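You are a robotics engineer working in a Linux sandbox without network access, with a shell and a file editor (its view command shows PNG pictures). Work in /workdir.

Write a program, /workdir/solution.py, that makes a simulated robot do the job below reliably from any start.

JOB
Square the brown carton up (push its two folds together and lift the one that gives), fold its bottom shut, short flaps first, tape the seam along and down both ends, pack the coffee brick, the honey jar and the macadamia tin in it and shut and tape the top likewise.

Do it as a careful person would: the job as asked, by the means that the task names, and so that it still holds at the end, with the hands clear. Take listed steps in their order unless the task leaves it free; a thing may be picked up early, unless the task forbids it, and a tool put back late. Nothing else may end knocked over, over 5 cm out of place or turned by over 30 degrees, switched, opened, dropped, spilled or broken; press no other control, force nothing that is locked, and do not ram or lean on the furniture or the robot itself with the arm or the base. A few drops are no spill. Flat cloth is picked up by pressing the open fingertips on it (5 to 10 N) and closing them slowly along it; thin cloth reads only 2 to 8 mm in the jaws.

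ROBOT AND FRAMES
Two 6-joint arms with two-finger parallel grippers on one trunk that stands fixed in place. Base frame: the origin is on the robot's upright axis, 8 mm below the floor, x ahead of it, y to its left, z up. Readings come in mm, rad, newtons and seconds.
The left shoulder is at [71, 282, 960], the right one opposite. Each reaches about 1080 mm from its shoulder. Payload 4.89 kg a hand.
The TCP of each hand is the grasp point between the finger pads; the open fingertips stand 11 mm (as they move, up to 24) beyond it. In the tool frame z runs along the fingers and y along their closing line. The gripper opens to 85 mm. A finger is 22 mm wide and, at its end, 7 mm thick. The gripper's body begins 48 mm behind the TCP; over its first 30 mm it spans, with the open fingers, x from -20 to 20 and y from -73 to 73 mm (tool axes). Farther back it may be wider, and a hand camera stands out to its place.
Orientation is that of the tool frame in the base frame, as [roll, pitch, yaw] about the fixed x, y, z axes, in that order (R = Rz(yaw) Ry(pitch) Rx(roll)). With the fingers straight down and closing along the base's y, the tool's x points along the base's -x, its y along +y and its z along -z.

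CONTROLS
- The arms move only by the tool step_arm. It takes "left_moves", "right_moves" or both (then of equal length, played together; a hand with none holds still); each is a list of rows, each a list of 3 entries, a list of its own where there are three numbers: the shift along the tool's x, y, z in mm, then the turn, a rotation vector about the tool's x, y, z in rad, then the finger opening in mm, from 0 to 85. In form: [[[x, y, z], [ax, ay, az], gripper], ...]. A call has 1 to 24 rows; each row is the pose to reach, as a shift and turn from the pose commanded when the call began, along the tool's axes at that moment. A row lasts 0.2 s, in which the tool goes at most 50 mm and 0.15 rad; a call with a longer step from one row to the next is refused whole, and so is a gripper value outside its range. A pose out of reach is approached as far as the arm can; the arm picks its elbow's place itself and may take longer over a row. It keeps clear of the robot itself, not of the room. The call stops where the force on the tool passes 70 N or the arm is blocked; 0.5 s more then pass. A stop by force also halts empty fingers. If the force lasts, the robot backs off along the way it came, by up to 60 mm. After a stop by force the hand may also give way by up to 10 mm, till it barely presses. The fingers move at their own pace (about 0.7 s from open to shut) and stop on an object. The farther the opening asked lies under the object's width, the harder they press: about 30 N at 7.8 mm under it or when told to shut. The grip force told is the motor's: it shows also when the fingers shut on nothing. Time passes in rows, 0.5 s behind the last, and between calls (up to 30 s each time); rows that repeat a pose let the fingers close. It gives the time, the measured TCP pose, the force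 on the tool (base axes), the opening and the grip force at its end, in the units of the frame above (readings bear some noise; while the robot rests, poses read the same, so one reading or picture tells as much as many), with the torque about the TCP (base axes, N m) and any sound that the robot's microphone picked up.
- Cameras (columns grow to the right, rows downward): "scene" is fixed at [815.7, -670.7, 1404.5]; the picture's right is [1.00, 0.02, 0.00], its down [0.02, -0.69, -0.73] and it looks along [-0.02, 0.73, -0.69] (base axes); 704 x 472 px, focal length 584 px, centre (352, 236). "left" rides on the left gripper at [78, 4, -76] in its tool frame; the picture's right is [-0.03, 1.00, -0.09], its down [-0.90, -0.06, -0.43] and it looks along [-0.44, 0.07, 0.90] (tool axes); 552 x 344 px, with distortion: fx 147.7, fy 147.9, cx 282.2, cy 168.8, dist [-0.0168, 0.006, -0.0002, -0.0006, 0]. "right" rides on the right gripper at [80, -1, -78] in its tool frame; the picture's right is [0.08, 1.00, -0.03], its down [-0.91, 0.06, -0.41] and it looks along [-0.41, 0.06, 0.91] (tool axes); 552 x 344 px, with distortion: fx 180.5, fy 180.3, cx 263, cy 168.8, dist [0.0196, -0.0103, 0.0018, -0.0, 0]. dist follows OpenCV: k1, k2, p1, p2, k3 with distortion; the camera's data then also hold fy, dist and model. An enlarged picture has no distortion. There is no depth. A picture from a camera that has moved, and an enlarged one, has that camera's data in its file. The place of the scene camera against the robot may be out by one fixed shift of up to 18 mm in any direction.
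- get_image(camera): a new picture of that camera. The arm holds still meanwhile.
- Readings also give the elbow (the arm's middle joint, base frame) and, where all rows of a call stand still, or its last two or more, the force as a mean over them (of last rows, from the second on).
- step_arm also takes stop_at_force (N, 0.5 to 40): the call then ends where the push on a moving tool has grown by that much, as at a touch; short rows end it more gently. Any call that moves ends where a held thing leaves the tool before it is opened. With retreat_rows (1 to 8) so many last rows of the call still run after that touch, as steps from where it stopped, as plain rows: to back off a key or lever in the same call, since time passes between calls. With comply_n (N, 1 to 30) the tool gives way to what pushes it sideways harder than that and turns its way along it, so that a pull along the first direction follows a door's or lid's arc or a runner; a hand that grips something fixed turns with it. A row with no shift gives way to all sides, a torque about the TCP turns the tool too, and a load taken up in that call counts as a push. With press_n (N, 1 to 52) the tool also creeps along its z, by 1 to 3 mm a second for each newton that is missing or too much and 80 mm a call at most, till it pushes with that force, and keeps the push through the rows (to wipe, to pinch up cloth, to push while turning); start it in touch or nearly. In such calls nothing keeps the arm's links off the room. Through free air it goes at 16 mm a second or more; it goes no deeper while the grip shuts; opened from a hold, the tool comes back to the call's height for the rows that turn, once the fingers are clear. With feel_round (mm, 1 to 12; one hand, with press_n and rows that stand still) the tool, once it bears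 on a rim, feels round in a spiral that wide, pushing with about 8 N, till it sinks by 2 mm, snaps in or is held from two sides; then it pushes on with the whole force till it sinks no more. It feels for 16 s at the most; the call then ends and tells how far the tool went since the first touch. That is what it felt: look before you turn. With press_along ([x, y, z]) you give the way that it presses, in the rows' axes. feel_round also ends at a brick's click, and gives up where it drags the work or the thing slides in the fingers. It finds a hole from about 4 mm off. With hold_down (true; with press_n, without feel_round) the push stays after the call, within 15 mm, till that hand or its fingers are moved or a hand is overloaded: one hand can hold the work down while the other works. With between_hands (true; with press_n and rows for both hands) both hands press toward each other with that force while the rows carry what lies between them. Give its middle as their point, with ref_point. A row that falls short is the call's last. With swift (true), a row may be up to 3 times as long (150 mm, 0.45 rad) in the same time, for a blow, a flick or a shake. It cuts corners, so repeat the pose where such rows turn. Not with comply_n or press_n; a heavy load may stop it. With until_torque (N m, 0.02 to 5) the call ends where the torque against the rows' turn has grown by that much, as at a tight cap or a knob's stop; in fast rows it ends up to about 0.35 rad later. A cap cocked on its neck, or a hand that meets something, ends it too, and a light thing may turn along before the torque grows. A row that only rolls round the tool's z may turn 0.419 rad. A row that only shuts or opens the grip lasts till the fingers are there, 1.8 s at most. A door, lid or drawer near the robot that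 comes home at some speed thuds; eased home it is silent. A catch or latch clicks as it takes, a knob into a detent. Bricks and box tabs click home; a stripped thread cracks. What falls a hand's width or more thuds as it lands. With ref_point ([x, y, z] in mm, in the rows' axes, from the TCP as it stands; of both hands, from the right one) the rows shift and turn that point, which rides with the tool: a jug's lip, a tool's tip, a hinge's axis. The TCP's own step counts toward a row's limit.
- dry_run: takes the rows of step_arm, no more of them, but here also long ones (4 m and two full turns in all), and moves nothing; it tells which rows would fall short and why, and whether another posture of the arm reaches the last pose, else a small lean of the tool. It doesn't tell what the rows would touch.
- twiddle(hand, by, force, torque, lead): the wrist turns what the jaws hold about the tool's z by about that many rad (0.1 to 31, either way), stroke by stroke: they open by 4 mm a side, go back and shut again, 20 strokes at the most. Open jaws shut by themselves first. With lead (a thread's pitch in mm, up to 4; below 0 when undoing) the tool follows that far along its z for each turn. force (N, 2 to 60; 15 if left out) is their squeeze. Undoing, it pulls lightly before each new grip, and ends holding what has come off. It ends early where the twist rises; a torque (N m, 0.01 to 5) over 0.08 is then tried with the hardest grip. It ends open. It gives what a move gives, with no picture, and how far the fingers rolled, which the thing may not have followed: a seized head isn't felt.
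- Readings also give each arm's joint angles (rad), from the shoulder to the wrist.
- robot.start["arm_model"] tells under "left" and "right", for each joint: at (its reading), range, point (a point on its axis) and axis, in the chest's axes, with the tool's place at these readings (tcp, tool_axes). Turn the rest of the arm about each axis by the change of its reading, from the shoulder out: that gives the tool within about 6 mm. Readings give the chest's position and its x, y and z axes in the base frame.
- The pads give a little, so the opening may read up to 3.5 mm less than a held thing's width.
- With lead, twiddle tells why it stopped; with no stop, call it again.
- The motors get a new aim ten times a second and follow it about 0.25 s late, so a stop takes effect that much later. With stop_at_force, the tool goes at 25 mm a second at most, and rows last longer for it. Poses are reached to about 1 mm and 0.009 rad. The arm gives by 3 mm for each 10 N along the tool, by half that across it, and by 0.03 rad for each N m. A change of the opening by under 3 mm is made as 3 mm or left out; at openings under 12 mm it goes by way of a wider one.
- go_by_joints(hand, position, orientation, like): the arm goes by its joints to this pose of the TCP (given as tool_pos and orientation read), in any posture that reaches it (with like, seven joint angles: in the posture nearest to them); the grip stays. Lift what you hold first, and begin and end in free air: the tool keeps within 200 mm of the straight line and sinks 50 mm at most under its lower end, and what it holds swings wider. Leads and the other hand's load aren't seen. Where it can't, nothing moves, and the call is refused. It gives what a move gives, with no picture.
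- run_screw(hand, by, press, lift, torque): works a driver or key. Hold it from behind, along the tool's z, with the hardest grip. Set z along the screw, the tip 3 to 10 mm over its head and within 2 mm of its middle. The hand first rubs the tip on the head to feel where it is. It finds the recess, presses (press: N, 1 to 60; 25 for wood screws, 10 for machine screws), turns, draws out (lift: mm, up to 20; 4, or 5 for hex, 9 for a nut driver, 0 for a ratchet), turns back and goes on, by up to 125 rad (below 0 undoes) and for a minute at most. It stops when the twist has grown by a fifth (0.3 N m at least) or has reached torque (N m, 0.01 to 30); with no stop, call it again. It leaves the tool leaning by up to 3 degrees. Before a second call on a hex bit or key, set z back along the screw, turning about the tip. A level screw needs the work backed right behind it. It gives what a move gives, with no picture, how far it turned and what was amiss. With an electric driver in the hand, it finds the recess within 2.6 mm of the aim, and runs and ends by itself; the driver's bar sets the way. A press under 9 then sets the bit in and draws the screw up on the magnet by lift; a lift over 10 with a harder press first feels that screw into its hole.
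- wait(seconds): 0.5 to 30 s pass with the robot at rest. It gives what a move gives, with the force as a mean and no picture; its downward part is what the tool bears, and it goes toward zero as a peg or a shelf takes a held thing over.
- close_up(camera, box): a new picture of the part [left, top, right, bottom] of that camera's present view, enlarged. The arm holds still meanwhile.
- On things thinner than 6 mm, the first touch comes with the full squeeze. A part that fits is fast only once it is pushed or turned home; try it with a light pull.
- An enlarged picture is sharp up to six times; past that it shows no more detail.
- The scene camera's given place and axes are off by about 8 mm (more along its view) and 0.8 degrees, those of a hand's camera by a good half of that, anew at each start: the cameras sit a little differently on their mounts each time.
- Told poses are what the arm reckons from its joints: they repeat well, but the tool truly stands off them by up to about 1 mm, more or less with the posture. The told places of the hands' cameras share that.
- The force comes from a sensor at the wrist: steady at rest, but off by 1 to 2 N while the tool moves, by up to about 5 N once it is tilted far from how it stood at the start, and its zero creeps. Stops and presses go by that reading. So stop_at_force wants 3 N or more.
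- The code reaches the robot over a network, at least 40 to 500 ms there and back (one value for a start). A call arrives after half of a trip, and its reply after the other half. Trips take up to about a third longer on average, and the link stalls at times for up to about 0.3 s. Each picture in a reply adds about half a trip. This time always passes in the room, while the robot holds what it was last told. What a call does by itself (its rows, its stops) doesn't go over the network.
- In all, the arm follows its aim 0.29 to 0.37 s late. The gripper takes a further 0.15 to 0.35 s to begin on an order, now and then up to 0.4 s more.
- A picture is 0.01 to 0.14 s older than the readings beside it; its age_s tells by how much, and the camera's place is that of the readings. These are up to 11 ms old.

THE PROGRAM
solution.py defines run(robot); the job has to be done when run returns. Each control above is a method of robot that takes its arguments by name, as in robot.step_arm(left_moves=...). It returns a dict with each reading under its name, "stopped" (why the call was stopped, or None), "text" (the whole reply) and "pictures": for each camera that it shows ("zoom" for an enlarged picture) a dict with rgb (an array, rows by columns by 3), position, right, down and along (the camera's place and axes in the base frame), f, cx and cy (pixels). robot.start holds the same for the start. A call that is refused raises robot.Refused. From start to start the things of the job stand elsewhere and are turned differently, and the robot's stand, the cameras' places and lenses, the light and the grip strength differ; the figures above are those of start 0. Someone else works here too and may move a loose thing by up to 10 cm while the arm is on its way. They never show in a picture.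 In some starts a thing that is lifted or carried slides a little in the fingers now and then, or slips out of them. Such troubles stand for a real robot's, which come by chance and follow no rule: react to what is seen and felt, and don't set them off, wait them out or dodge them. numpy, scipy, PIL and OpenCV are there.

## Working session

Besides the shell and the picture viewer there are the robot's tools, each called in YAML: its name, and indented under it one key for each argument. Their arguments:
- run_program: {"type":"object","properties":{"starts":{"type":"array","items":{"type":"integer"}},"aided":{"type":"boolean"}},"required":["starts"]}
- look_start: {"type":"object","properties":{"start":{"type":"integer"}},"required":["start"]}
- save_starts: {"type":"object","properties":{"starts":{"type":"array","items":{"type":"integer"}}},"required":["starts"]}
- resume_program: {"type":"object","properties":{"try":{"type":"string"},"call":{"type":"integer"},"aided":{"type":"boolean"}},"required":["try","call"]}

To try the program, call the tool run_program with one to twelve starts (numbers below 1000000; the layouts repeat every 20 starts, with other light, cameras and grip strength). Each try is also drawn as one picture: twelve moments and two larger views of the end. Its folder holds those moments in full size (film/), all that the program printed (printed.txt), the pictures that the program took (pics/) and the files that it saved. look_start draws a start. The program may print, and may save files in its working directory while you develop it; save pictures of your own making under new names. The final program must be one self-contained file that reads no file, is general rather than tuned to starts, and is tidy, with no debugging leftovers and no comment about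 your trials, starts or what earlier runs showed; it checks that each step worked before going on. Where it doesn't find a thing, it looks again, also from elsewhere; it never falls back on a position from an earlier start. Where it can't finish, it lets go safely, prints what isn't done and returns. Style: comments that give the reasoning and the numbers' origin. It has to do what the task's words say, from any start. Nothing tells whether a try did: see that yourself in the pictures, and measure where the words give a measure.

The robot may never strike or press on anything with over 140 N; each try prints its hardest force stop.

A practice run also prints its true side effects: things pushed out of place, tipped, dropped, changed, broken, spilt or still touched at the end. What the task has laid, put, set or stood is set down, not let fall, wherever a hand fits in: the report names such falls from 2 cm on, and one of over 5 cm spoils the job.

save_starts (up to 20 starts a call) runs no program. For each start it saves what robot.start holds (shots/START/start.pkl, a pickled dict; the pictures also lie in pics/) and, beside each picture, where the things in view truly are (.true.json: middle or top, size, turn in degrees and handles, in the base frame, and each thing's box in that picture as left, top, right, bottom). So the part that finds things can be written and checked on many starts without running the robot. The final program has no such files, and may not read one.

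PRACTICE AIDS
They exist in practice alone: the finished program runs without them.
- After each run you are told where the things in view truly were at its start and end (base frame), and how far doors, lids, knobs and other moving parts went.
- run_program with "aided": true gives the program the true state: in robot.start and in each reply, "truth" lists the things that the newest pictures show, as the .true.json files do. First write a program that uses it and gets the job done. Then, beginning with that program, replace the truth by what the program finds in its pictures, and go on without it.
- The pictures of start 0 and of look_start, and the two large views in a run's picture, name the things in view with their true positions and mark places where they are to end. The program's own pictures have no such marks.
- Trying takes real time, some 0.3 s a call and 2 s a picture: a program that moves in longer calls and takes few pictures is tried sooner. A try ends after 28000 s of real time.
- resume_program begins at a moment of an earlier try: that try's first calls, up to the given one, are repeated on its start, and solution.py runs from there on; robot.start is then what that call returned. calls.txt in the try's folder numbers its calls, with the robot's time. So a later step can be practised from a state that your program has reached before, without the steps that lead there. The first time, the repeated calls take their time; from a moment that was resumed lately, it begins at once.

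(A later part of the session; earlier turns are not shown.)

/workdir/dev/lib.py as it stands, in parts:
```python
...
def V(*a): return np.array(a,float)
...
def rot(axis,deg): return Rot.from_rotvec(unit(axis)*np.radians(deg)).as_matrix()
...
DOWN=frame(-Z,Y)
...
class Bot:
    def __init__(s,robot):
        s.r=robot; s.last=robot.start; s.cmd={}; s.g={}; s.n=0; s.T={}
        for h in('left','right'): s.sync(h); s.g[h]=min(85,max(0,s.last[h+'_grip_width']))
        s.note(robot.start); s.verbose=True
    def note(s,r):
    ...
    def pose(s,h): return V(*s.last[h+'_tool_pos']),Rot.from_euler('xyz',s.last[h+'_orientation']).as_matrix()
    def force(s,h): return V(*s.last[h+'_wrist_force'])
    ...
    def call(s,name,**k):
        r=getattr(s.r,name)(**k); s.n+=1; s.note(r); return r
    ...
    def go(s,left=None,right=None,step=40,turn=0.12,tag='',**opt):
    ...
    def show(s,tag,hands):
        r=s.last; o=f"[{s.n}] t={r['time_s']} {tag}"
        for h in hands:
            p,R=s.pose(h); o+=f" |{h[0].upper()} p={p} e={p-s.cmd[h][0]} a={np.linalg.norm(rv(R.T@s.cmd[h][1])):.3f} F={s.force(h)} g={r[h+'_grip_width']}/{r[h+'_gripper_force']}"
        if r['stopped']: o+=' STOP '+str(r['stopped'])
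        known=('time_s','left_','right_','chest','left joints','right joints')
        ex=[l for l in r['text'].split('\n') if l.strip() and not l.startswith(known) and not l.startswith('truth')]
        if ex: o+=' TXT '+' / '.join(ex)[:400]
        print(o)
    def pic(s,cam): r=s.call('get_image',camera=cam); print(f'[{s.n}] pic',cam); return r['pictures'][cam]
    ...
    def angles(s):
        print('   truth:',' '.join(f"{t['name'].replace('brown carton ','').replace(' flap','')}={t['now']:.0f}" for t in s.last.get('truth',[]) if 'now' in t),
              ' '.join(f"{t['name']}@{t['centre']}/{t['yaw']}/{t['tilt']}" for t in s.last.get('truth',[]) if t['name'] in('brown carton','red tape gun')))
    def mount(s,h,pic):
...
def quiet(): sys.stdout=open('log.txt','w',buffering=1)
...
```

View /workdir/view/a.png

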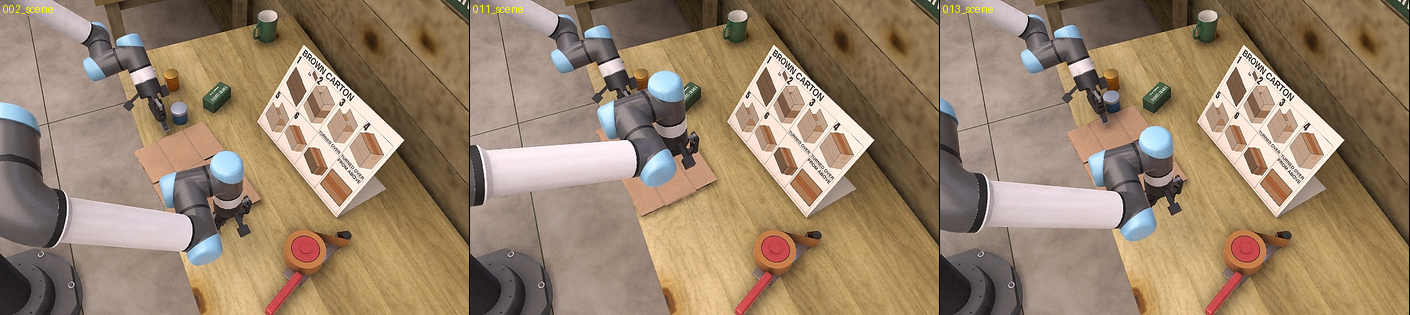

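```bash
cd /workdir; python3 - <<'E'
s=open('dev/lib.py').read()
s=s.replace("""' '.join(f"{t['name'].replace('brown carton ','').replace(' flap','')}={t['now']:.0f}" for t in s.last.get('truth',[]) if 'now' in t),""",
"""' '.join(sorted(f"{''.join(w[0] for w in t['name'].split()[2:4]).upper()}={t['now']:.1f}" if 'wall' in t['name'] else f"{''.join(w[0] for w in t['name'].split()[2:4])}={t['now']:.0f}" for t in s.last.get('truth',[]) if 'now' in t)),""")
s=s.replace("""f"{t['name']}@{t['centre']}/{t['yaw']}/{t['tilt']}" for t in s.last.get('truth',[]) if t['name'] in('brown carton','red tape gun')))""","""f"{t['name'].split()[-1]}@{[int(x) for x in t['centre']]}/{t['yaw']:.0f}/{t['tilt']}" for t in s.last.get('truth',[]) if t['name'] in s.watch))""")
s=s.replace("s.verbose=True","s.verbose=True; s.watch=['brown carton']")
s=s.replace("o+=' STOP '+str(r['stopped'])","o+=' STOP '+str(r['stopped'])[:110]").replace("'left joints','right joints')","'left joints','right joints','stops so far','stopped in')")
open('dev/lib.py','w').write(s)
E
cat > solution.py <<'E'
import sys; sys.path.insert(0,'/workdir/dev')
from lib import *
def run(robot):
    quiet()
    b=Bot(robot); c=b.T['brown carton']; zt=c['foot_top_z'][0]
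    u=rot(Z,c['yaw'])@X; v=np.cross(Z,u); O=V(*c['centre'][:2],zt); Rc=np.column_stack([v,-u,Z])
    P=lambda a,bb,h: O+a*u+bb*v+h*Z
    RL=rot(Z,-90)@Rc@DOWN; RR=rot(Z,90)@Rc@DOWN
    b.go(left=[(P(-105-18,0,150),RL,60),(P(-105-18,0,35),RL,60)],right=[(P(255+22,0,150),RR,0),(P(255+22,0,35),RR,0)])
    for g in(0,30,85,60):
        b.go(right=[(P(255+22,0,30),RR,g)]*4)
        b.go(right=[(P(255+22,0,0),RR,g)],step=2,stop_at_force=4); print(g,b.pose('right')[0][2]-zt)
    h=b.pose('right')[0][2]-zt+2
    b.go(left=[(P(-105-18,0,h),RL,60)],right=[(P(255+22,0,h),RR,60)])
    b.pic('scene'); b.angles()
    b.go(right=[(P(255-10,0,h),RR,60)],step=2,stop_at_force=5); b.angles()
    for k in range(8):
        b.go(right=[(b.cmd['right'][0]-2*u,RR,60)],left=[(None,)]); b.angles()
        if -b.force('right')@-u>40: break
    b.pic('scene'); b.angles()
E
```

```text
(no output)
```

run_program:
  starts: [11]
  aided: true

```text
start 11: the program ran to its end; ended at 34 s after 21 calls; force stops 0; side effects: farm carton is still touched; farm carton right is still touched; farm carton back is still touched; farm carton left is still touched; picture: runs/007_start11/film.png
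truly, at the start (base frame, mm): brown carton middle [839.0, -120.0, 734.0], turned -87.0 degrees; coffee brick middle [837.0, 145.0, 757.0], turned 69.0 degrees; brown carton inside top [794.0, -122.0, 811.0], turned -87.0 degrees; honey jar middle [736.0, 98.0, 765.0], turned -69.0 degrees; macadamia tin middle [984.0, 182.0, 761.0], turned 29.0 degrees; brown carton back bottom flap middle [758.0, -274.0, 743.0], turned to 0.0 degrees (shut 90.0, open 0.0); brown carton right bottom flap middle [764.0, -304.0, 737.0], turned to -0.0 degrees (shut 90.0, open 0.0); brown carton back wall middle [847.0, -270.0, 743.0], turned to 178.0 degrees (shut 90.0, open 0.0); brown carton front bottom flap middle [750.0, -125.0, 734.0], turned to 0.0 degrees (shut 90.0, open 0.0); brown carton right wall middle [848.0, -300.0, 737.0], turned to 2.0 degrees (shut 90.0, open 0.0); brown carton left bottom flap middle [753.0, -94.0, 740.0], turned to 0.0 degrees (shut 90.0, open 0.0); brown carton left wall middle [837.0, -90.0, 740.0], turned to 2.0 degrees (shut 90.0, open 0.0); brown carton right top flap middle [933.0, -295.0, 737.0], turned to -0.0 degrees (shut 90.0, open 0.0); brown carton back top flap middle [936.0, -265.0, 743.0], turned to 0.0 degrees (shut 90.0, open 0.0)
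truly, at the end (base frame, mm): brown carton middle [839.0, -106.0, 734.0], turned -87.0 degrees; coffee brick middle [837.0, 145.0, 757.0], turned 69.0 degrees; brown carton inside top [794.0, -108.0, 811.0], turned -87.0 degrees; honey jar middle [736.0, 98.0, 765.0], turned -69.0 degrees; macadamia tin middle [984.0, 182.0, 761.0], turned 29.0 degrees; brown carton left wall middle [838.0, -76.0, 740.0], turned to 2.0 degrees (shut 90.0, open 0.0); brown carton right wall middle [848.0, -286.0, 737.0], turned to 2.0 degrees (shut 90.0, open 0.0); brown carton back wall middle [846.0, -255.0, 743.0], turned to 178.0 degrees (shut 90.0, open 0.0); brown carton left top flap middle [922.0, -71.0, 740.0], turned to 0.0 degrees (shut 90.0, open 0.0); brown carton right bottom flap middle [763.0, -290.0, 737.0], turned to -0.0 degrees (shut 90.0, open 0.0); brown carton left bottom flap middle [753.0, -80.0, 740.0], turned to 0.0 degrees (shut 90.0, open 0.0); brown carton right top flap middle [933.0, -281.0, 737.0], turned to -0.0 degrees (shut 90.0, open 0.0); brown carton back bottom flap middle [758.0, -260.0, 743.0], turned to 0.0 degrees (shut 90.0, open 0.0); brown carton back top flap middle [935.0, -251.0, 743.0], turned to 0.0 degrees (shut 90.0, open 0.0); brown carton front top flap middle [928.0, -101.0, 734.0], turned to 0.0 degrees (shut 90.0, open 0.0); brown carton front bottom flap middle [750.0, -110.0, 734.0], turned to 0.0 degrees (shut 90.0, open 0.0)
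truly, parts that move: brown carton back bottom flap turns from 90 (shut) to 0 (open) degrees: 0 at the start, 0 to 0 on the way, 0 at the end; brown carton right bottom flap turns from 90 (shut) to 0 (open) degrees: -0 at the start, -0 to -0 on the way, -0 at the end; brown carton back wall turns from 90 (shut) to 0 (open) degrees: 178 at the start, 178 to 178 on the way, 178 at the end; brown carton front bottom flap turns from 90 (shut) to 0 (open) degrees: 0 at the start, 0 to 0 on the way, 0 at the end; brown carton right wall turns from 90 (shut) to 0 (open) degrees: 2 at the start, 2 to 2 on the way, 2 at the end; brown carton left bottom flap turns from 90 (shut) to 0 (open) degrees: 0 at the start, 0 to 0 on the way, 0 at the end; brown carton left wall turns from 90 (shut) to 0 (open) degrees: 2 at the start, 2 to 2 on the way, 2 at the end; brown carton right top flap turns from 90 (shut) to 0 (open) degrees: -0 at the start, -0 to -0 on the way, -0 at the end
```

```bash
cd /workdir; cat runs/007*/log.txt | grep -v zoom
```

```text
[1] t=4.2  |L p=[832.7   2.1 767.3] e=[ 0.1 -0.7  0.3] a=0.003 F=[-0.1  0.3  0. ] g=60.3/0.1 |R p=[ 853.  -396.9  766.8] e=[-0.5 -0.3 -0.2] a=0.003 F=[ 0.8  0.6 -0.6] g=0.0/17.4
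[2] t=5.8  |R p=[ 852.9 -396.9  761.6] e=[-0.6 -0.3 -0.4] a=0.003 F=[ 0.9  0.7 -0.2] g=0.0/17.8
[3] t=7.6  |R p=[ 853.2 -397.   756.1] e=[-0.3 -0.4 24.1] a=0.003 F=[1.  0.5 0.9] g=0.0/17.8 STOP stopped in row 5 (right hand): the force on the tool changed by as much as was asked; the commanded pose now l
0 24.100000000000023
[4] t=9.2  |R p=[ 853.2 -396.5  761.7] e=[-0.3  0.1 -0.3] a=0.003 F=[ 0.8  0.1 -0.6] g=30.0/0.0
[5] t=11.1  |R p=[ 853.4 -396.4  755.7] e=[-0.1  0.2 23.7] a=0.003 F=[ 0.6 -0.2  0.6] g=30.0/0.2 STOP stopped in row 6 (right hand): the force on the tool changed by as much as was asked; the commanded pose now l
30 23.700000000000045
[6] t=13.4  |R p=[ 853.5 -396.4  762.4] e=[0.  0.2 0.4] a=0.007 F=[ 0.7 -0.1 -1. ] g=85.2/0.1
[7] t=16.4  |R p=[ 853.4 -396.5  743.2] e=[-0.1  0.1 11.2] a=0.007 F=[0.5 0.3 0.7] g=85.2/0.5 STOP stopped in row 12 (right hand): the force on the tool changed by as much as was asked; the commanded pose now 
85 11.200000000000045
[8] t=18.0  |R p=[ 854.2 -396.4  761.8] e=[ 0.7  0.2 -0.2] a=0.009 F=[ 0.7  0.5 -0.6] g=60.0/0.0
[9] t=20.4  |R p=[ 853.9 -396.4  751.1] e=[ 0.4  0.2 19.1] a=0.008 F=[0.5 0.2 0.9] g=60.3/0.6 STOP stopped in row 9 (right hand): the force on the tool changed by as much as was asked; the commanded pose now l
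60 19.100000000000023
[10] t=21.5  |L p=[832.8   2.  753.5] e=[ 0.2 -0.8  0.4] a=0.003 F=[-0.2  0.   0.2] g=60.3/0.1 |R p=[ 853.4 -396.3  753.2] e=[-0.1  0.3  0.1] a=0.003 F=[0.6 0.5 0.3] g=60.0/0.1
[11] pic scene
   truth: BW=178.0 LW=2.0 bb=0 bt=0 fb=0 ft=0 lb=0 lt=0 rt=-0 carton@[839, -120, 734]/-87/0
[12] t=24.8  |R p=[ 852.3 -378.7  752.9] e=[  0.5 -14.   -0.2] a=0.003 F=[ 0.5 -1.4 -0.4] g=60.0/0.1 STOP stopped in row 12 (right hand): the force on the tool changed by as much as was asked; the commanded pose now 
   truth: BW=178.0 LW=2.0 bb=0 bt=0 fb=0 ft=0 lb=0 lt=0 rt=-0 carton@[838, -113, 734]/-87/0
[13] t=25.9  |L p=[833.4   3.9 753.6] e=[0.8 1.1 0.5] a=0.003 F=[-0.7  2.7  0.2] g=60.3/0.1 |R p=[ 852.6 -378.3  753. ] e=[ 0.4 -1.6  0.1] a=0.005 F=[ 0.6 -3.  -0.4] g=60.0/0.1
   truth: BW=178.0 LW=2.0 bb=0 bt=0 fb=0 ft=0 lb=0 lt=0 rt=-0 carton@[838, -112, 734]/-87/0
[14] t=26.9  |L p=[833.2   4.6 753.6] e=[0.6 1.8 0.5] a=0.001 F=[-0.3  5.5  0.2] g=60.3/0.5 |R p=[ 852.1 -377.   753.1] e=[ 0.  -2.3  0.2] a=0.005 F=[ 0.6 -5.7 -0.5] g=60.0/0.1
   truth: BW=178.0 LW=2.0 bb=0 bt=0 fb=0 ft=0 lb=0 lt=0 rt=-0 carton@[838, -112, 734]/-87/0
[15] t=27.9  |L p=[833.5   5.6 753.5] e=[0.9 2.8 0.4] a=0.003 F=[-0.3  7.1  0.4] g=60.3/0.1 |R p=[ 852.4 -376.3  753.2] e=[ 0.4 -3.6  0.3] a=0.007 F=[ 0.8 -7.6 -0.9] g=60.0/0.1
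   truth: BW=178.0 LW=2.0 bb=0 bt=0 fb=0 ft=0 lb=0 lt=0 rt=-0 carton@[839, -111, 734]/-87/0
[16] t=29.0  |L p=[833.6   6.4 753.6] e=[1.  3.6 0.5] a=0.005 F=[-0.6  9.4  0.5] g=60.3/0.5 |R p=[ 852.3 -375.4  753.1] e=[ 0.4 -4.7  0.2] a=0.009 F=[ 1.2 -9.8 -1. ] g=60.0/0.2
   truth: BW=178.0 LW=2.0 bb=0 bt=0 fb=0 ft=0 lb=0 lt=0 rt=-0 carton@[839, -110, 734]/-87/0
[17] t=30.0  |L p=[833.8   7.5 753.7] e=[1.2 4.7 0.6] a=0.007 F=[-0.6 11.8  1.1] g=60.3/0.2 |R p=[ 852.  -374.3  753.1] e=[ 0.2 -5.6  0.2] a=0.011 F=[  1.1 -12.3  -0.3] g=60.0/0.1
   truth: BW=178.0 LW=2.0 bb=0 bt=0 fb=0 ft=0 lb=0 lt=0 rt=-0 carton@[839, -109, 734]/-87/0
[18] t=31.1  |L p=[834.    8.3 753.5] e=[1.4 5.5 0.4] a=0.009 F=[-0.8 14.   0.8] g=60.3/0.4 |R p=[ 852.5 -373.4  753.3] e=[ 0.8 -6.7  0.4] a=0.013 F=[  0.5 -14.1  -0.2] g=60.0/0.1
   truth: BW=178.0 LW=2.0 bb=0 bt=0 fb=0 ft=0 lb=0 lt=0 rt=-0 carton@[839, -108, 734]/-87/0
[19] t=32.1  |L p=[834.1   9.2 753.7] e=[1.5 6.4 0.6] a=0.010 F=[-1.1 16.2  1.6] g=60.3/0.3 |R p=[ 852.5 -372.4  753.3] e=[ 0.9 -7.7  0.4] a=0.014 F=[  1.3 -16.5  -0.5] g=60.0/0.1
   truth: BW=178.0 LW=2.0 bb=0 bt=0 fb=0 ft=0 lb=0 lt=0 rt=-0 carton@[839, -107, 734]/-87/0
[20] t=33.2  |L p=[834.2  10.2 753.7] e=[1.6 7.4 0.6] a=0.012 F=[-1.  18.3  1.5] g=60.3/0.1 |R p=[ 852.8 -371.4  753.2] e=[ 1.3 -8.7  0.3] a=0.016 F=[  1.4 -19.7   0.8] g=60.0/0.1
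   truth: BW=178.0 LW=2.0 bb=0 bt=0 fb=0 ft=0 lb=0 lt=0 rt=-0 carton@[839, -106, 734]/-87/0
[21] pic scene
   truth: BW=178.0 LW=2.0 RW=2.0 bb=0 bt=0 fb=0 ft=0 lb=0 lt=0 rt=-0 carton@[839, -106, 734]/-87/0
```

```bash
cd /workdir; cat > solution.py <<'E'
import sys; sys.path.insert(0,'/workdir/dev')
from lib import *
def run(robot):
    quiet()
    b=Bot(robot); u=rot(Z,-87)@X; b.g={'left':60,'right':60}
    for k in range(8):
        b.go(right=[(b.cmd['right'][0]-4*u,None,60)],left=[(None,)]); b.angles()
        if b.force('right')@u<10: break
    for k in range(5):
        b.go(right=[(b.cmd['right'][0]+6*Z,None,60)],left=[(None,)]); b.angles()
    b.pic('scene'); b.angles()
E
```

```text
(no output)
```

resume_program:
  try: "007_start11"
  call: 21
  aided: true

```text
start 11: the program ran to its end; ended at 47 s after 14 calls; force stops 0; side effects: farm carton right is still touched; farm carton left is still touched; picture: runs/008_start11/film.png
truly, at the start (base frame, mm): brown carton middle [839.0, -120.0, 734.0], turned -87.0 degrees; coffee brick middle [837.0, 145.0, 757.0], turned 69.0 degrees; brown carton inside top [794.0, -122.0, 811.0], turned -87.0 degrees; honey jar middle [736.0, 98.0, 765.0], turned -69.0 degrees; macadamia tin middle [984.0, 182.0, 761.0], turned 29.0 degrees; brown carton back bottom flap middle [758.0, -274.0, 743.0], turned to 0.0 degrees (shut 90.0, open 0.0); brown carton right bottom flap middle [764.0, -304.0, 737.0], turned to -0.0 degrees (shut 90.0, open 0.0); brown carton back wall middle [847.0, -270.0, 743.0], turned to 178.0 degrees (shut 90.0, open 0.0); brown carton front bottom flap middle [750.0, -125.0, 734.0], turned to 0.0 degrees (shut 90.0, open 0.0); brown carton right wall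 middle [848.0, -300.0, 737.0], turned to 2.0 degrees (shut 90.0, open 0.0); brown carton left bottom flap middle [753.0, -94.0, 740.0], turned to 0.0 degrees (shut 90.0, open 0.0); brown carton left wall middle [837.0, -90.0, 740.0], turned to 2.0 degrees (shut 90.0, open 0.0); brown carton right top flap middle [933.0, -295.0, 737.0], turned to -0.0 degrees (shut 90.0, open 0.0); brown carton back top flap middle [936.0, -265.0, 743.0], turned to 0.0 degrees (shut 90.0, open 0.0)
truly, at the end (base frame, mm): brown carton middle [841.0, -92.0, 734.0], turned -87.0 degrees; coffee brick middle [837.0, 145.0, 757.0], turned 69.0 degrees; brown carton inside top [796.0, -94.0, 811.0], turned -87.0 degrees; honey jar middle [736.0, 98.0, 765.0], turned -69.0 degrees; macadamia tin middle [984.0, 182.0, 761.0], turned 29.0 degrees; brown carton left wall middle [839.0, -59.0, 759.0], turned to 16.4 degrees (shut 90.0, open 0.0); brown carton right wall middle [849.0, -270.0, 755.0], turned to 16.4 degrees (shut 90.0, open 0.0); brown carton back wall middle [847.0, -236.0, 780.0], turned to 163.6 degrees (shut 90.0, open 0.0); brown carton left top flap middle [924.0, -55.0, 759.0], turned to 0.0 degrees (shut 90.0, open 0.0); brown carton left bottom flap middle [754.0, -63.0, 759.0], turned to 0.0 degrees (shut 90.0, open 0.0); brown carton right bottom flap middle [764.0, -273.0, 755.0], turned to -0.0 degrees (shut 90.0, open 0.0); brown carton right top flap middle [934.0, -265.0, 755.0], turned to -0.0 degrees (shut 90.0, open 0.0); brown carton back bottom flap middle [759.0, -240.0, 780.0], turned to 0.0 degrees (shut 90.0, open 0.0); brown carton back top flap middle [936.0, -232.0, 780.0], turned to 0.0 degrees (shut 90.0, open 0.0); brown carton front bottom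 flap middle [752.0, -96.0, 734.0], turned to 0.0 degrees (shut 90.0, open 0.0); red tape gun middle [920.0, -537.0, 761.0], turned 17.0 degrees
truly, parts that move: brown carton back bottom flap turns from 90 (shut) to 0 (open) degrees: 0 at the start, 0 to 0 on the way, 0 at the end; brown carton right bottom flap turns from 90 (shut) to 0 (open) degrees: -0 at the start, -0 to -0 on the way, -0 at the end; brown carton back wall turns from 90 (shut) to 0 (open) degrees: 178 at the start, 163.6 to 178 on the way, 163.6 at the end; brown carton front bottom flap turns from 90 (shut) to 0 (open) degrees: 0 at the start, 0 to 0 on the way, 0 at the end; brown carton right wall turns from 90 (shut) to 0 (open) degrees: 2 at the start, 2 to 16.4 on the way, 16.4 at the end; brown carton left bottom flap turns from 90 (shut) to 0 (open) degrees: 0 at the start, 0 to 0 on the way, 0 at the end; brown carton left wall turns from 90 (shut) to 0 (open) degrees: 2 at the start, 2 to 16.4 on the way, 16.4 at the end; brown carton right top flap turns from 90 (shut) to 0 (open) degrees: -0 at the start, -0 to -0 on the way, -0 at the end
```

```bash
cd /workdir; cat runs/008*/log.txt | grep -v zoom
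```

```text
[1] t=34.5  |L p=[834.3  12.2 753.6] e=[ 0.1  2.  -0.1] a=0.006 F=[-1.7 23.7  1.6] g=60.3/0.2 |R p=[ 851.9 -369.2  753.3] e=[-0.6 -2.   0. ] a=0.005 F=[  2.  -25.3   0.4] g=60.0/0.0
   truth: BW=178.0 LW=2.0 RW=2.0 bb=0 bt=0 fb=0 ft=0 lb=0 lt=0 rt=-0 carton@[839, -104, 734]/-87/0
[2] t=35.5  |L p=[834.9  14.2 753.8] e=[0.7 4.  0.1] a=0.009 F=[-1.5 28.6  2.8] g=60.3/0.1 |R p=[ 852.3 -367.1  754.1] e=[ 0.  -3.9  0.8] a=0.007 F=[  2.8 -30.3   0.5] g=60.0/0.0
   truth: BW=177.7 LW=2.3 RW=2.3 bb=0 bt=0 fb=0 ft=0 lb=0 lt=0 rt=-0 carton@[840, -102, 734]/-87/0
[3] t=36.5  |L p=[835.   15.8 753.7] e=[0.8 5.6 0. ] a=0.013 F=[-2.3 33.3  2.7] g=60.3/0.1 |R p=[ 852.2 -365.1  753.9] e=[ 0.1 -5.9  0.6] a=0.011 F=[  2.8 -35.8   0.7] g=60.0/0.1
   truth: BW=177.8 LW=2.2 RW=2.2 bb=0 bt=0 fb=0 ft=0 lb=0 lt=0 rt=-0 carton@[840, -100, 734]/-87/0
[4] t=37.6  |L p=[835.3  17.5 753.8] e=[1.1 7.3 0.1] a=0.017 F=[-3.  38.2  2.9] g=60.3/0.3 |R p=[ 851.9 -363.2  754.1] e=[ 0.  -8.   0.8] a=0.014 F=[  3.3 -40.2   0.5] g=60.0/0.1
   truth: BW=177.7 LW=2.3 RW=2.3 bb=0 bt=0 fb=0 ft=0 lb=0 lt=0 rt=-0 carton@[840, -98, 734]/-87/0
[5] t=38.6  |L p=[835.6  19.5 753.9] e=[1.4 9.3 0.2] a=0.021 F=[-2.7 42.7  3.7] g=60.3/0.1 |R p=[ 852.3 -361.3  754.5] e=[  0.6 -10.1   1.2] a=0.018 F=[  2.9 -45.2   0.9] g=60.0/0.2
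   truth: BW=177.5 LW=2.5 RW=2.5 bb=0 bt=0 fb=0 ft=0 lb=0 lt=0 rt=-0 carton@[840, -96, 734]/-87/0
[6] t=39.7  |L p=[835.8  20.9 753.8] e=[ 1.6 10.7  0.1] a=0.025 F=[-3.1 45.9  3.8] g=60.3/0.1 |R p=[ 852.2 -359.4  755.1] e=[  0.8 -12.2   1.8] a=0.020 F=[  3.8 -49.2   0.5] g=60.0/0.0
   truth: BW=177.3 LW=2.7 RW=2.7 bb=0 bt=0 fb=0 ft=0 lb=0 lt=0 rt=-0 carton@[840, -94, 734]/-87/0
[7] t=40.7  |L p=[836.2  22.9 754.1] e=[ 2.  12.7  0.4] a=0.028 F=[-3.8 50.9  3.3] g=60.3/0.4 |R p=[ 852.2 -357.3  755.2] e=[  1.  -14.1   1.9] a=0.025 F=[  3.7 -53.4   0.6] g=60.0/0.0
   truth: BW=177.3 LW=2.7 RW=2.7 bb=0 bt=0 fb=0 ft=0 lb=0 lt=0 rt=-0 carton@[840, -92, 734]/-87/0
[8] t=41.8  |L p=[836.5  24.8 754.1] e=[ 2.3 14.6  0.4] a=0.034 F=[-3.3 55.4  4.2] g=60.3/0.1 |R p=[ 852.3 -355.5  755.8] e=[  1.3 -16.3   2.5] a=0.029 F=[  4.7 -59.    0.7] g=60.0/0.1
   truth: BW=177.0 LW=3.0 RW=3.0 bb=0 bt=0 fb=0 ft=0 lb=0 lt=0 rt=-0 carton@[841, -90, 734]/-87/0
[9] t=42.8  |L p=[836.5  25.  754.1] e=[ 2.3 14.8  0.4] a=0.035 F=[-3.5 55.5  4.8] g=60.3/0.0 |R p=[ 851.9 -354.7  762.2] e=[  0.9 -15.5   2.9] a=0.029 F=[  3.5 -57.6   2.7] g=60.0/0.0
   truth: BW=174.7 LW=5.3 RW=5.3 bb=0 bt=0 fb=0 ft=0 lb=0 lt=0 rt=-0 carton@[840, -90, 734]/-87/0
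[10] t=43.9  |L p=[836.4  25.  754.1] e=[ 2.2 14.8  0.4] a=0.033 F=[-2.7 55.3  3.3] g=60.3/0.0 |R p=[ 852.3 -354.1  768.7] e=[  1.3 -14.9   3.4] a=0.027 F=[  2.9 -54.2   4.9] g=60.0/0.1
   truth: BW=172.0 LW=8.0 RW=8.0 bb=0 bt=0 fb=0 ft=0 lb=0 lt=0 rt=-0 carton@[841, -90, 734]/-87/0
[11] t=44.9  |L p=[836.4  24.9 754. ] e=[ 2.2 14.7  0.3] a=0.032 F=[-3.5 55.7  3.7] g=60.3/0.1 |R p=[ 852.  -353.4  775.3] e=[  1.  -14.2   4. ] a=0.025 F=[  3.1 -51.9   5.4] g=60.0/0.2
   truth: BW=169.5 LW=10.5 RW=10.5 bb=0 bt=0 fb=0 ft=0 lb=0 lt=0 rt=-0 carton@[841, -91, 734]/-87/0
[12] t=46.0  |L p=[836.4  24.7 754. ] e=[ 2.2 14.5  0.3] a=0.030 F=[-3.1 54.7  3.9] g=60.3/0.2 |R p=[ 852.4 -352.2  783.8] e=[  1.4 -13.    6.5] a=0.025 F=[  5.5 -50.1   7.8] g=60.0/0.0
   truth: BW=166.3 LW=13.7 RW=13.7 bb=0 bt=0 fb=0 ft=0 lb=0 lt=0 rt=-0 carton@[841, -91, 734]/-87/0
[13] t=47.0  |L p=[836.   24.  753.9] e=[ 1.8 13.8  0.2] a=0.028 F=[-2.4 52.8  3.9] g=60.3/0.8 |R p=[ 852.7 -351.8  790.5] e=[  1.7 -12.6   7.2] a=0.022 F=[  2.7 -47.3   8.9] g=60.3/0.8
   truth: BW=163.7 LW=16.3 RW=16.3 bb=0 bt=0 fb=0 ft=0 lb=0 lt=0 rt=-0 carton@[841, -92, 734]/-87/0
[14] pic scene
   truth: BW=163.7 LW=16.4 RW=16.4 bb=0 bt=0 fb=0 ft=0 lb=0 lt=0 rt=-0 carton@[841, -92, 734]/-87/0
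```

```bash
cd /workdir; cat > solution.py <<'E'
import sys; sys.path.insert(0,'/workdir/dev')
from lib import *
def run(robot):
    quiet()
    b=Bot(robot); u=rot(Z,-87)@X; v=np.cross(Z,u); b.g={'left':60,'right':60}; zt=732
    th=lambda: [t['now'] for t in b.last['truth'] if t['name'].endswith(('left wall','right wall'))][0]
    p0=b.cmd['right'][0]
    for k in range(1,5):
        t=np.radians(2+k*3)
        b.go(right=[(p0+150*(np.sin(t)-0.035)*Z-150*(1-np.cos(t))*u,None,60)],left=[(None,)]); b.angles()
    if th()<5:
        return
    def at(t): 
        t=np.radians(t); return p0+150*(np.sin(t)-0.035)*Z-150*(1-np.cos(t))*u
    for t in (20,30,45,60):
        b.go(right=[(at(t)+u*min(t-14,12),None,60)],left=[(None,)],step=10,tag=str(t)); b.angles()
    for t in (57,54,50,45,35,25,15):
        b.go(right=[(at(t)+u*12,None,60)],left=[(None,)],step=10,tag=str(t)); b.angles()
    b.call('wait',seconds=10); b.angles()
E
```

```text
(no output)
```

resume_program:
  try: "007_start11"
  call: 21
  aided: true

```text
start 11: the program ran to its end; ended at 38 s after 4 calls; force stops 0; side effects: farm carton is still touched; farm carton right is still touched; farm carton left is still touched; picture: runs/009_start11/film.png
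truly, at the start (base frame, mm): brown carton middle [839.0, -120.0, 734.0], turned -87.0 degrees; coffee brick middle [837.0, 145.0, 757.0], turned 69.0 degrees; brown carton inside top [794.0, -122.0, 811.0], turned -87.0 degrees; honey jar middle [736.0, 98.0, 765.0], turned -69.0 degrees; macadamia tin middle [984.0, 182.0, 761.0], turned 29.0 degrees; brown carton back bottom flap middle [758.0, -274.0, 743.0], turned to 0.0 degrees (shut 90.0, open 0.0); brown carton right bottom flap middle [764.0, -304.0, 737.0], turned to -0.0 degrees (shut 90.0, open 0.0); brown carton back wall middle [847.0, -270.0, 743.0], turned to 178.0 degrees (shut 90.0, open 0.0); brown carton front bottom flap middle [750.0, -125.0, 734.0], turned to 0.0 degrees (shut 90.0, open 0.0); brown carton right wall middle [848.0, -300.0, 737.0], turned to 2.0 degrees (shut 90.0, open 0.0); brown carton left bottom flap middle [753.0, -94.0, 740.0], turned to 0.0 degrees (shut 90.0, open 0.0); brown carton left wall middle [837.0, -90.0, 740.0], turned to 2.0 degrees (shut 90.0, open 0.0); brown carton right top flap middle [933.0, -295.0, 737.0], turned to -0.0 degrees (shut 90.0, open 0.0); brown carton back top flap middle [936.0, -265.0, 743.0], turned to 0.0 degrees (shut 90.0, open 0.0)
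truly, at the end (base frame, mm): brown carton middle [839.0, -105.0, 743.0], turned -87.0 degrees; coffee brick middle [837.0, 145.0, 757.0], turned 69.0 degrees; brown carton inside top [794.0, -100.0, 820.0], turned -87.0 degrees; honey jar middle [736.0, 98.0, 765.0], turned -69.0 degrees; macadamia tin middle [984.0, 182.0, 761.0], turned 29.0 degrees; brown carton left wall middle [837.0, -74.0, 747.0], turned to 2.0 degrees (shut 90.0, open 0.0); brown carton right wall middle [848.0, -284.0, 762.0], turned to 2.0 degrees (shut 90.0, open 0.0); brown carton back wall middle [846.0, -253.0, 766.0], turned to 178.0 degrees (shut 90.0, open 0.0); brown carton left top flap middle [922.0, -70.0, 747.0], turned to 0.0 degrees (shut 90.0, open 0.0); brown carton left bottom flap middle [753.0, -78.0, 747.0], turned to 0.0 degrees (shut 90.0, open 0.0); brown carton right bottom flap middle [763.0, -288.0, 762.0], turned to -0.0 degrees (shut 90.0, open 0.0); brown carton right top flap middle [932.0, -279.0, 762.0], turned to -0.0 degrees (shut 90.0, open 0.0); brown carton front top flap middle [928.0, -100.0, 743.0], turned to 0.0 degrees (shut 90.0, open 0.0); brown carton front bottom flap middle [750.0, -109.0, 743.0], turned to 0.0 degrees (shut 90.0, open 0.0); brown carton back bottom flap middle [757.0, -257.0, 766.0], turned to 0.0 degrees (shut 90.0, open 0.0); brown carton back top flap middle [935.0, -249.0, 766.0], turned to 0.0 degrees (shut 90.0, open 0.0)
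truly, parts that move: brown carton back bottom flap turns from 90 (shut) to 0 (open) degrees: 0 at the start, 0 to 0 on the way, 0 at the end; brown carton right bottom flap turns from 90 (shut) to 0 (open) degrees: -0 at the start, -0 to -0 on the way, -0 at the end; brown carton back wall turns from 90 (shut) to 0 (open) degrees: 178 at the start, 178 to 178 on the way, 178 at the end; brown carton front bottom flap turns from 90 (shut) to 0 (open) degrees: 0 at the start, 0 to 0 on the way, 0 at the end; brown carton right wall turns from 90 (shut) to 0 (open) degrees: 2 at the start, 2 to 2 on the way, 2 at the end; brown carton left bottom flap turns from 90 (shut) to 0 (open) degrees: 0 at the start, 0 to 0 on the way, 0 at the end; brown carton left wall turns from 90 (shut) to 0 (open) degrees: 2 at the start, 2 to 2 on the way, 2 at the end; brown carton right top flap turns from 90 (shut) to 0 (open) degrees: -0 at the start, -0 to -0 on the way, -0 at the end
```

```bash
cd /workdir; cat runs/009*/log.txt | grep -v zoom
```

```text
[1] t=34.5  |L p=[834.3  10.6 753.7] e=[0.1 0.4 0. ] a=0.003 F=[-1.7 19.7  1.8] g=60.3/0.3 |R p=[ 852.1 -370.5  761. ] e=[-0.6  0.1 -0.1] a=0.002 F=[  2.  -20.8  -0.3] g=60.0/0.1
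   truth: BW=178.0 LW=2.0 RW=2.0 bb=0 bt=0 fb=0 ft=0 lb=0 lt=0 rb=-0 rt=-0 carton@[839, -105, 736]/-87/1
[2] t=35.5  |L p=[834.5  10.8 753.9] e=[0.3 0.6 0.2] a=0.003 F=[-1.8 19.7  1.4] g=60.3/0.2 |R p=[ 852.3 -370.1  768.6] e=[-0.3 -0.4 -0.3] a=0.002 F=[  2.  -20.3  -0.1] g=60.0/0.1
   truth: BW=178.0 LW=2.0 RW=2.0 bb=0 bt=0 fb=0 ft=0 lb=0 lt=0 rb=-0 rt=-0 carton@[839, -105, 738]/-87/2
[3] t=36.6  |L p=[834.5  11.  753.9] e=[0.3 0.8 0.2] a=0.003 F=[-2.  20.5  1.9] g=60.3/0.2 |R p=[ 852.1 -369.6  777. ] e=[-0.5 -1.2  0.3] a=0.004 F=[  1.1 -20.8   0.7] g=60.0/0.1
   truth: BW=178.0 LW=2.0 RW=2.0 bb=0 bt=0 fb=0 ft=0 lb=0 lt=0 rb=-0 rt=-0 carton@[839, -105, 741]/-87/4
[4] t=37.6  |L p=[834.5  11.2 753.9] e=[0.3 1.  0.2] a=0.003 F=[-2.2 21.3  1.5] g=60.3/0.3 |R p=[ 851.6 -368.6  784.9] e=[-0.9 -1.8  0.6] a=0.005 F=[  1.8 -23.1   1.2] g=60.0/0.1
   truth: BW=178.0 LW=2.0 RW=2.0 bb=0 bt=0 fb=0 ft=0 lb=0 lt=0 rb=-0 rt=-0 carton@[839, -105, 743]/-87/5
```

```bash
cd /workdir; cat > solution.py <<'E'
import sys; sys.path.insert(0,'/workdir/dev')
from lib import *
def run(robot):
    quiet()
    b=Bot(robot); u=rot(Z,-87)@X; v=np.cross(Z,u); b.g={'left':60,'right':60}; zt=732
    b.cmd['right']=(V(851,-339.2,783.3)+21*(-u)*0+V(0,10,0),b.cmd['right'][1])
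    p0=V(853,-379.5,753)
    def at(t): 
        t=np.radians(t); return p0+150*(np.sin(t)-0.035)*Z-150*(1-np.cos(t))*u
    for t,k in ((20,15),(30,0),(45,0),(60,0),(57,0),(54,0),(50,0),(45,0),(35,0),(25,0),(15,0)):
        b.go(right=[(at(t)-u*k,None,60)],left=[(None,)],step=10,tag=str(t)); b.angles()
    b.call('wait',seconds=10); b.angles()
E
sed -i 's/    b.g={/    b.g={/' solution.py
```

```text
(no output)
```

resume_program:
  try: "008_start11"
  call: 35
  aided: true

```text
start 11: the program ran to its end; ended at 73 s after 12 calls; force stops 0; side effects: farm carton left is still touched; picture: runs/010_start11/film.png
truly, at the start (base frame, mm): brown carton middle [839.0, -120.0, 734.0], turned -87.0 degrees; coffee brick middle [837.0, 145.0, 757.0], turned 69.0 degrees; brown carton inside top [794.0, -122.0, 811.0], turned -87.0 degrees; honey jar middle [736.0, 98.0, 765.0], turned -69.0 degrees; macadamia tin middle [984.0, 182.0, 761.0], turned 29.0 degrees; brown carton back bottom flap middle [758.0, -274.0, 743.0], turned to 0.0 degrees (shut 90.0, open 0.0); brown carton right bottom flap middle [764.0, -304.0, 737.0], turned to -0.0 degrees (shut 90.0, open 0.0); brown carton back wall middle [847.0, -270.0, 743.0], turned to 178.0 degrees (shut 90.0, open 0.0); brown carton front bottom flap middle [750.0, -125.0, 734.0], turned to 0.0 degrees (shut 90.0, open 0.0); brown carton right wall middle [848.0, -300.0, 737.0], turned to 2.0 degrees (shut 90.0, open 0.0); brown carton left bottom flap middle [753.0, -94.0, 740.0], turned to 0.0 degrees (shut 90.0, open 0.0); brown carton left wall middle [837.0, -90.0, 740.0], turned to 2.0 degrees (shut 90.0, open 0.0); brown carton right top flap middle [933.0, -295.0, 737.0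], turned to -0.0 degrees (shut 90.0, open 0.0); brown carton back top flap middle [936.0, -265.0, 743.0], turned to 0.0 degrees (shut 90.0, open 0.0)
truly, at the end (base frame, mm): brown carton middle [838.0, -114.0, 734.0], turned -87.0 degrees; coffee brick middle [837.0, 145.0, 757.0], turned 69.0 degrees; brown carton inside top [793.0, -116.0, 811.0], turned -87.0 degrees; honey jar middle [736.0, 98.0, 765.0], turned -69.0 degrees; macadamia tin middle [984.0, 182.0, 761.0], turned 29.0 degrees; brown carton left wall middle [836.0, -81.0, 758.0], turned to 15.7 degrees (shut 90.0, open 0.0); brown carton right wall middle [847.0, -292.0, 754.0], turned to 15.7 degrees (shut 90.0, open 0.0); brown carton left top flap middle [921.0, -76.0, 758.0], turned to 0.0 degrees (shut 90.0, open 0.0); brown carton back wall middle [845.0, -258.0, 779.0], turned to 164.3 degrees (shut 90.0, open 0.0); brown carton left bottom flap middle [751.0, -85.0, 758.0], turned to 0.0 degrees (shut 90.0, open 0.0); brown carton right bottom flap middle [762.0, -296.0, 754.0], turned to -0.0 degrees (shut 90.0, open 0.0); brown carton right top flap middle [932.0, -287.0, 754.0], turned to -0.0 degrees (shut 90.0, open 0.0); brown carton front top flap middle [927.0, -109.0, 734.0], turned to 0.0 degrees (shut 90.0, open 0.0); brown carton back bottom flap middle [757.0, -263.0, 779.0], turned to 0.0 degrees (shut 90.0, open 0.0); brown carton front bottom flap middle [749.0, -119.0, 734.0], turned to 0.0 degrees (shut 90.0, open 0.0); brown carton back top flap middle [934.0, -253.0, 779.0], turned to 0.0 degrees (shut 90.0, open 0.0)
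truly, parts that move: brown carton back bottom flap turns from 90 (shut) to 0 (open) degrees: 0 at the start, 0 to 0 on the way, 0 at the end; brown carton right bottom flap turns from 90 (shut) to 0 (open) degrees: -0 at the start, -0 to -0 on the way, -0 at the end; brown carton back wall turns from 90 (shut) to 0 (open) degrees: 178 at the start, 121.5 to 178 on the way, 164.3 at the end; brown carton front bottom flap turns from 90 (shut) to 0 (open) degrees: 0 at the start, 0 to 0 on the way, 0 at the end; brown carton right wall turns from 90 (shut) to 0 (open) degrees: 2 at the start, 2 to 58.5 on the way, 15.7 at the end; brown carton left bottom flap turns from 90 (shut) to 0 (open) degrees: 0 at the start, 0 to 0 on the way, 0 at the end; brown carton left wall turns from 90 (shut) to 0 (open) degrees: 2 at the start, 2 to 58.5 on the way, 15.7 at the end; brown carton right top flap turns from 90 (shut) to 0 (open) degrees: -0 at the start, -0 to -0 on the way, -0 at the end
```

```bash
cd /workdir; tail -3 runs/008*/calls.txt; cat runs/010*/log.txt | grep -v zoom | sed 's/ bb=.*carton/ carton/; s/ e=[^]]*\] a=[0-9.]*//g'
```

```text
33 46.0 s step_arm
34 47.0 s step_arm
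35 47.2 s get_image
[1] t=48.9 20 |L p=[833.8   9.6 753.5] F=[-1.  17.2  1.4] g=60.3/0.2 |R p=[ 851.3 -364.4  800.3] F=[  2.1 -14.5   3.1] g=60.3/0.4
   truth: BW=159.6 LW=20.4 RW=20.4 carton@[839, -107, 734]/-87/0
[2] t=50.3 30 |L p=[833.2   4.8 753.5] F=[-0.9  5.7  0. ] g=60.3/0.1 |R p=[ 851.6 -364.5  821.8] F=[ 0.8 -4.7 -0.5] g=60.0/0.1
   truth: BW=157.0 LW=23.0 RW=23.0 carton@[838, -112, 739]/-87/3
[3] t=52.0 45 |L p=[833.2   4.7 753.1] F=[-0.5  5.1 -0.5] g=60.3/0.6 |R p=[ 850.  -342.1  853.8] F=[ 1.3 -4.4  0.1] g=60.0/0.1
   truth: BW=138.6 LW=41.4 RW=41.4 carton@[838, -113, 736]/-87/1
[4] t=53.6 60 |L p=[832.8   4.  752.4] F=[-0.7  3.1 -1.2] g=60.3/0.2 |R p=[ 848.1 -311.   879.2] F=[ 1.3 -3.  -0.4] g=60.3/0.1
   truth: BW=121.5 LW=58.5 RW=58.5 carton@[838, -115, 735]/-87/0
[5] t=54.7 57 |L p=[832.9   3.2 753.1] F=[-0.2  2.7 -0.8] g=60.3/0.0 |R p=[ 848.2 -317.5  874.4] F=[ 0.6 -1.   0.2] g=60.0/0.0
   truth: BW=123.7 LW=56.3 RW=56.3 carton@[838, -116, 734]/-87/0
[6] t=55.7 54 |L p=[832.8   3.2 753.2] F=[-0.4  2.4 -0.9] g=60.3/0.0 |R p=[ 848.4 -323.3  870.3] F=[ 1.2 -1.4  0.2] g=60.0/0.2
   truth: BW=126.4 LW=53.6 RW=53.6 carton@[838, -115, 734]/-87/0
[7] t=57.0 50 |L p=[832.9   3.2 753.3] F=[-0.5  2.  -0.2] g=60.3/0.0 |R p=[ 849.3 -331.4  863.4] F=[ 0.8 -1.4  0.3] g=60.0/0.3
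   truth: BW=130.8 LW=49.2 RW=49.2 carton@[838, -115, 734]/-87/0
[8] t=58.2 45 |L p=[832.9   3.1 753.5] F=[-0.4  2.   0.5] g=60.3/0.0 |R p=[ 849.7 -341.2  853.6] F=[ 0.7 -0.7 -0.3] g=60.0/0.1
   truth: BW=136.0 LW=44.0 RW=44.0 carton@[838, -115, 734]/-87/0
[9] t=59.7 35 |L p=[832.9   3.1 753.6] F=[-0.7  1.2  0.4] g=60.3/0.1 |R p=[ 850.7 -356.1  833.2] F=[-0.3 -0.6 -0.2] g=60.0/0.1
   truth: BW=145.5 LW=34.5 RW=34.5 carton@[838, -115, 734]/-87/0
[10] t=61.1 25 |L p=[832.9   2.9 753.4] F=[-0.2  0.5  0.2] g=60.3/0.1 |R p=[ 851.3 -369.4  810.4] F=[ 0.6  0.5 -0.1] g=60.0/0.1
   truth: BW=156.4 LW=23.6 RW=23.6 carton@[838, -114, 734]/-87/0
[11] t=62.7 15 |L p=[832.9   3.  753.5] F=[-0.3  1.1  0.5] g=60.3/0.1 |R p=[ 851.8 -376.6  785.3] F=[1.1 0.6 0. ] g=60.0/0.0
   truth: BW=164.3 LW=15.7 RW=15.7 carton@[838, -114, 734]/-87/0
   truth: BW=164.3 LW=15.7 RW=15.7 carton@[838, -114, 734]/-87/0
```

```bash
cd /workdir
cat > solution.py <<'E'
import sys; sys.path.insert(0,'/workdir/dev')
from lib import *
def run(robot):
    quiet()
    b=Bot(robot); b.watch=['red tape gun']; zt=732
    u=rot(Z,-87)@X; v=np.cross(Z,u); O=V(839,-120,zt); Rc=np.column_stack([v,-u,Z]); P=lambda a,bb,h: O+a*u+bb*v+h*Z
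    G=V(920,-537,761); Rg=rot(Z,17); grip=V(-45,-20,0)
    p=G+Rg@grip; R=Rg@DOWN
    b.go(right=[(p+120*Z,R,55),(p,R,55)],left=[(P(-70,0,200),DOWN,0)])
    b.go(right=[(p,R,0)]*5); b.pic('right'); b.angles()
    b.go(right=[(p+20*Z,R,0)],step=5); b.angles()
    b.go(right=[(p+230*Z+V(-100,0,0),R,0)],step=25); b.angles(); b.pic('right')
    def gun(roller,psi):
        x=-u*np.sin(np.radians(psi))-Z*np.cos(np.radians(psi)); z=-v; Rg=np.column_stack([x,np.cross(z,x),z])
        return roller-Rg@(V(141.5,-50.5,0)-grip),Rg@DOWN,0
    b.go(right=[gun(P(220,0,100),0)],step=25,turn=0.1); b.angles()
    b.go(left=[(P(-85,0,50),rot(X,-20)@DOWN,0)]); b.go(left=[(P(-85,0,10),None,0)],stop_at_force=10,step=5)
    b.go(left=[(b.cmd['left'][0]-4*Z,)])
    b.go(right=[gun(P(220,0,40),0)],step=25,turn=0.1); b.pic('right'); b.pic('scene'); b.angles()
    b.go(right=[gun(P(220,0,10),0)],step=3,stop_at_force=5); b.pic('right')
    b.go(right=[(b.cmd['right'][0]-1.5*Z,)])
    for k in range(4):
        b.go(right=[(b.cmd['right'][0]-25*u,)],step=5); b.angles()
    b.pic('right'); b.pic('scene')
    b.go(right=[(b.cmd['right'][0]-25*u+25*Z,)],step=5); b.angles()
    b.pic('right'); b.pic('scene')
E
```

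```text
(no output)
```

run_program:
  starts: [11]
  aided: true

```text
start 11: the program ran to its end; ended at 40 s after 26 calls; force stops 0; side effects: farm carton left is still touched; picture: runs/011_start11/film.png
truly, at the start (base frame, mm): brown carton middle [839.0, -120.0, 734.0], turned -87.0 degrees; coffee brick middle [837.0, 145.0, 757.0], turned 69.0 degrees; brown carton inside top [794.0, -122.0, 811.0], turned -87.0 degrees; honey jar middle [736.0, 98.0, 765.0], turned -69.0 degrees; macadamia tin middle [984.0, 182.0, 761.0], turned 29.0 degrees; brown carton back bottom flap middle [758.0, -274.0, 743.0], turned to 0.0 degrees (shut 90.0, open 0.0); brown carton right bottom flap middle [764.0, -304.0, 737.0], turned to -0.0 degrees (shut 90.0, open 0.0); brown carton back wall middle [847.0, -270.0, 743.0], turned to 178.0 degrees (shut 90.0, open 0.0); brown carton front bottom flap middle [750.0, -125.0, 734.0], turned to 0.0 degrees (shut 90.0, open 0.0); brown carton right wall middle [848.0, -300.0, 737.0], turned to 2.0 degrees (shut 90.0, open 0.0); brown carton left bottom flap middle [753.0, -94.0, 740.0], turned to 0.0 degrees (shut 90.0, open 0.0); brown carton left wall middle [837.0, -90.0, 740.0], turned to 2.0 degrees (shut 90.0, open 0.0); brown carton right top flap middle [933.0, -295.0, 737.0], turned to -0.0 degrees (shut 90.0, open 0.0); brown carton back top flap middle [936.0, -265.0, 743.0], turned to 0.0 degrees (shut 90.0, open 0.0)
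truly, at the end (base frame, mm): brown carton middle [839.0, -120.0, 734.0], turned -87.0 degrees; coffee brick middle [837.0, 145.0, 757.0], turned 69.0 degrees; brown carton inside top [795.0, -122.0, 811.0], turned -87.0 degrees; honey jar middle [736.0, 98.0, 765.0], turned -69.0 degrees; macadamia tin middle [984.0, 182.0, 761.0], turned 29.0 degrees; brown carton left wall middle [838.0, -90.0, 740.0], turned to 2.0 degrees (shut 90.0, open 0.0); brown carton left bottom flap middle [753.0, -94.0, 740.0], turned to 0.0 degrees (shut 90.0, open 0.0); brown carton left top flap middle [923.0, -86.0, 740.0], turned to 0.0 degrees (shut 90.0, open 0.0); brown carton front bottom flap middle [751.0, -125.0, 734.0], turned to 0.0 degrees (shut 90.0, open 0.0); brown carton front top flap middle [928.0, -116.0, 734.0], turned to 0.0 degrees (shut 90.0, open 0.0); brown carton back wall middle [847.0, -270.0, 743.0], turned to 178.0 degrees (shut 90.0, open 0.0); brown carton back bottom flap middle [758.0, -274.0, 743.0], turned to 0.0 degrees (shut 90.0, open 0.0); brown carton back top flap middle [936.0, -265.0, 743.0], turned to 0.0 degrees (shut 90.0, open 0.0); brown carton right wall middle [848.0, -300.0, 737.0], turned to 2.0 degrees (shut 90.0, open 0.0); brown carton right bottom flap middle [764.0, -304.0, 737.0], turned to -0.0 degrees (shut 90.0, open 0.0); brown carton right top flap middle [933.0, -296.0, 737.0], turned to -0.0 degrees (shut 90.0, open 0.0)
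truly, parts that move: brown carton back bottom flap turns from 90 (shut) to 0 (open) degrees: 0 at the start, 0 to 0 on the way, 0 at the end; brown carton right bottom flap turns from 90 (shut) to 0 (open) degrees: -0 at the start, -0 to -0 on the way, -0 at the end; brown carton back wall turns from 90 (shut) to 0 (open) degrees: 178 at the start, 178 to 178 on the way, 178 at the end; brown carton front bottom flap turns from 90 (shut) to 0 (open) degrees: 0 at the start, 0 to 0 on the way, 0 at the end; brown carton right wall turns from 90 (shut) to 0 (open) degrees: 2 at the start, 2 to 2 on the way, 2 at the end; brown carton left bottom flap turns from 90 (shut) to 0 (open) degrees: 0 at the start, 0 to 0 on the way, 0 at the end; brown carton left wall turns from 90 (shut) to 0 (open) degrees: 2 at the start, 2 to 2 on the way, 2 at the end; brown carton right top flap turns from 90 (shut) to 0 (open) degrees: -0 at the start, -0 to -0 on the way, -0 at the end
```

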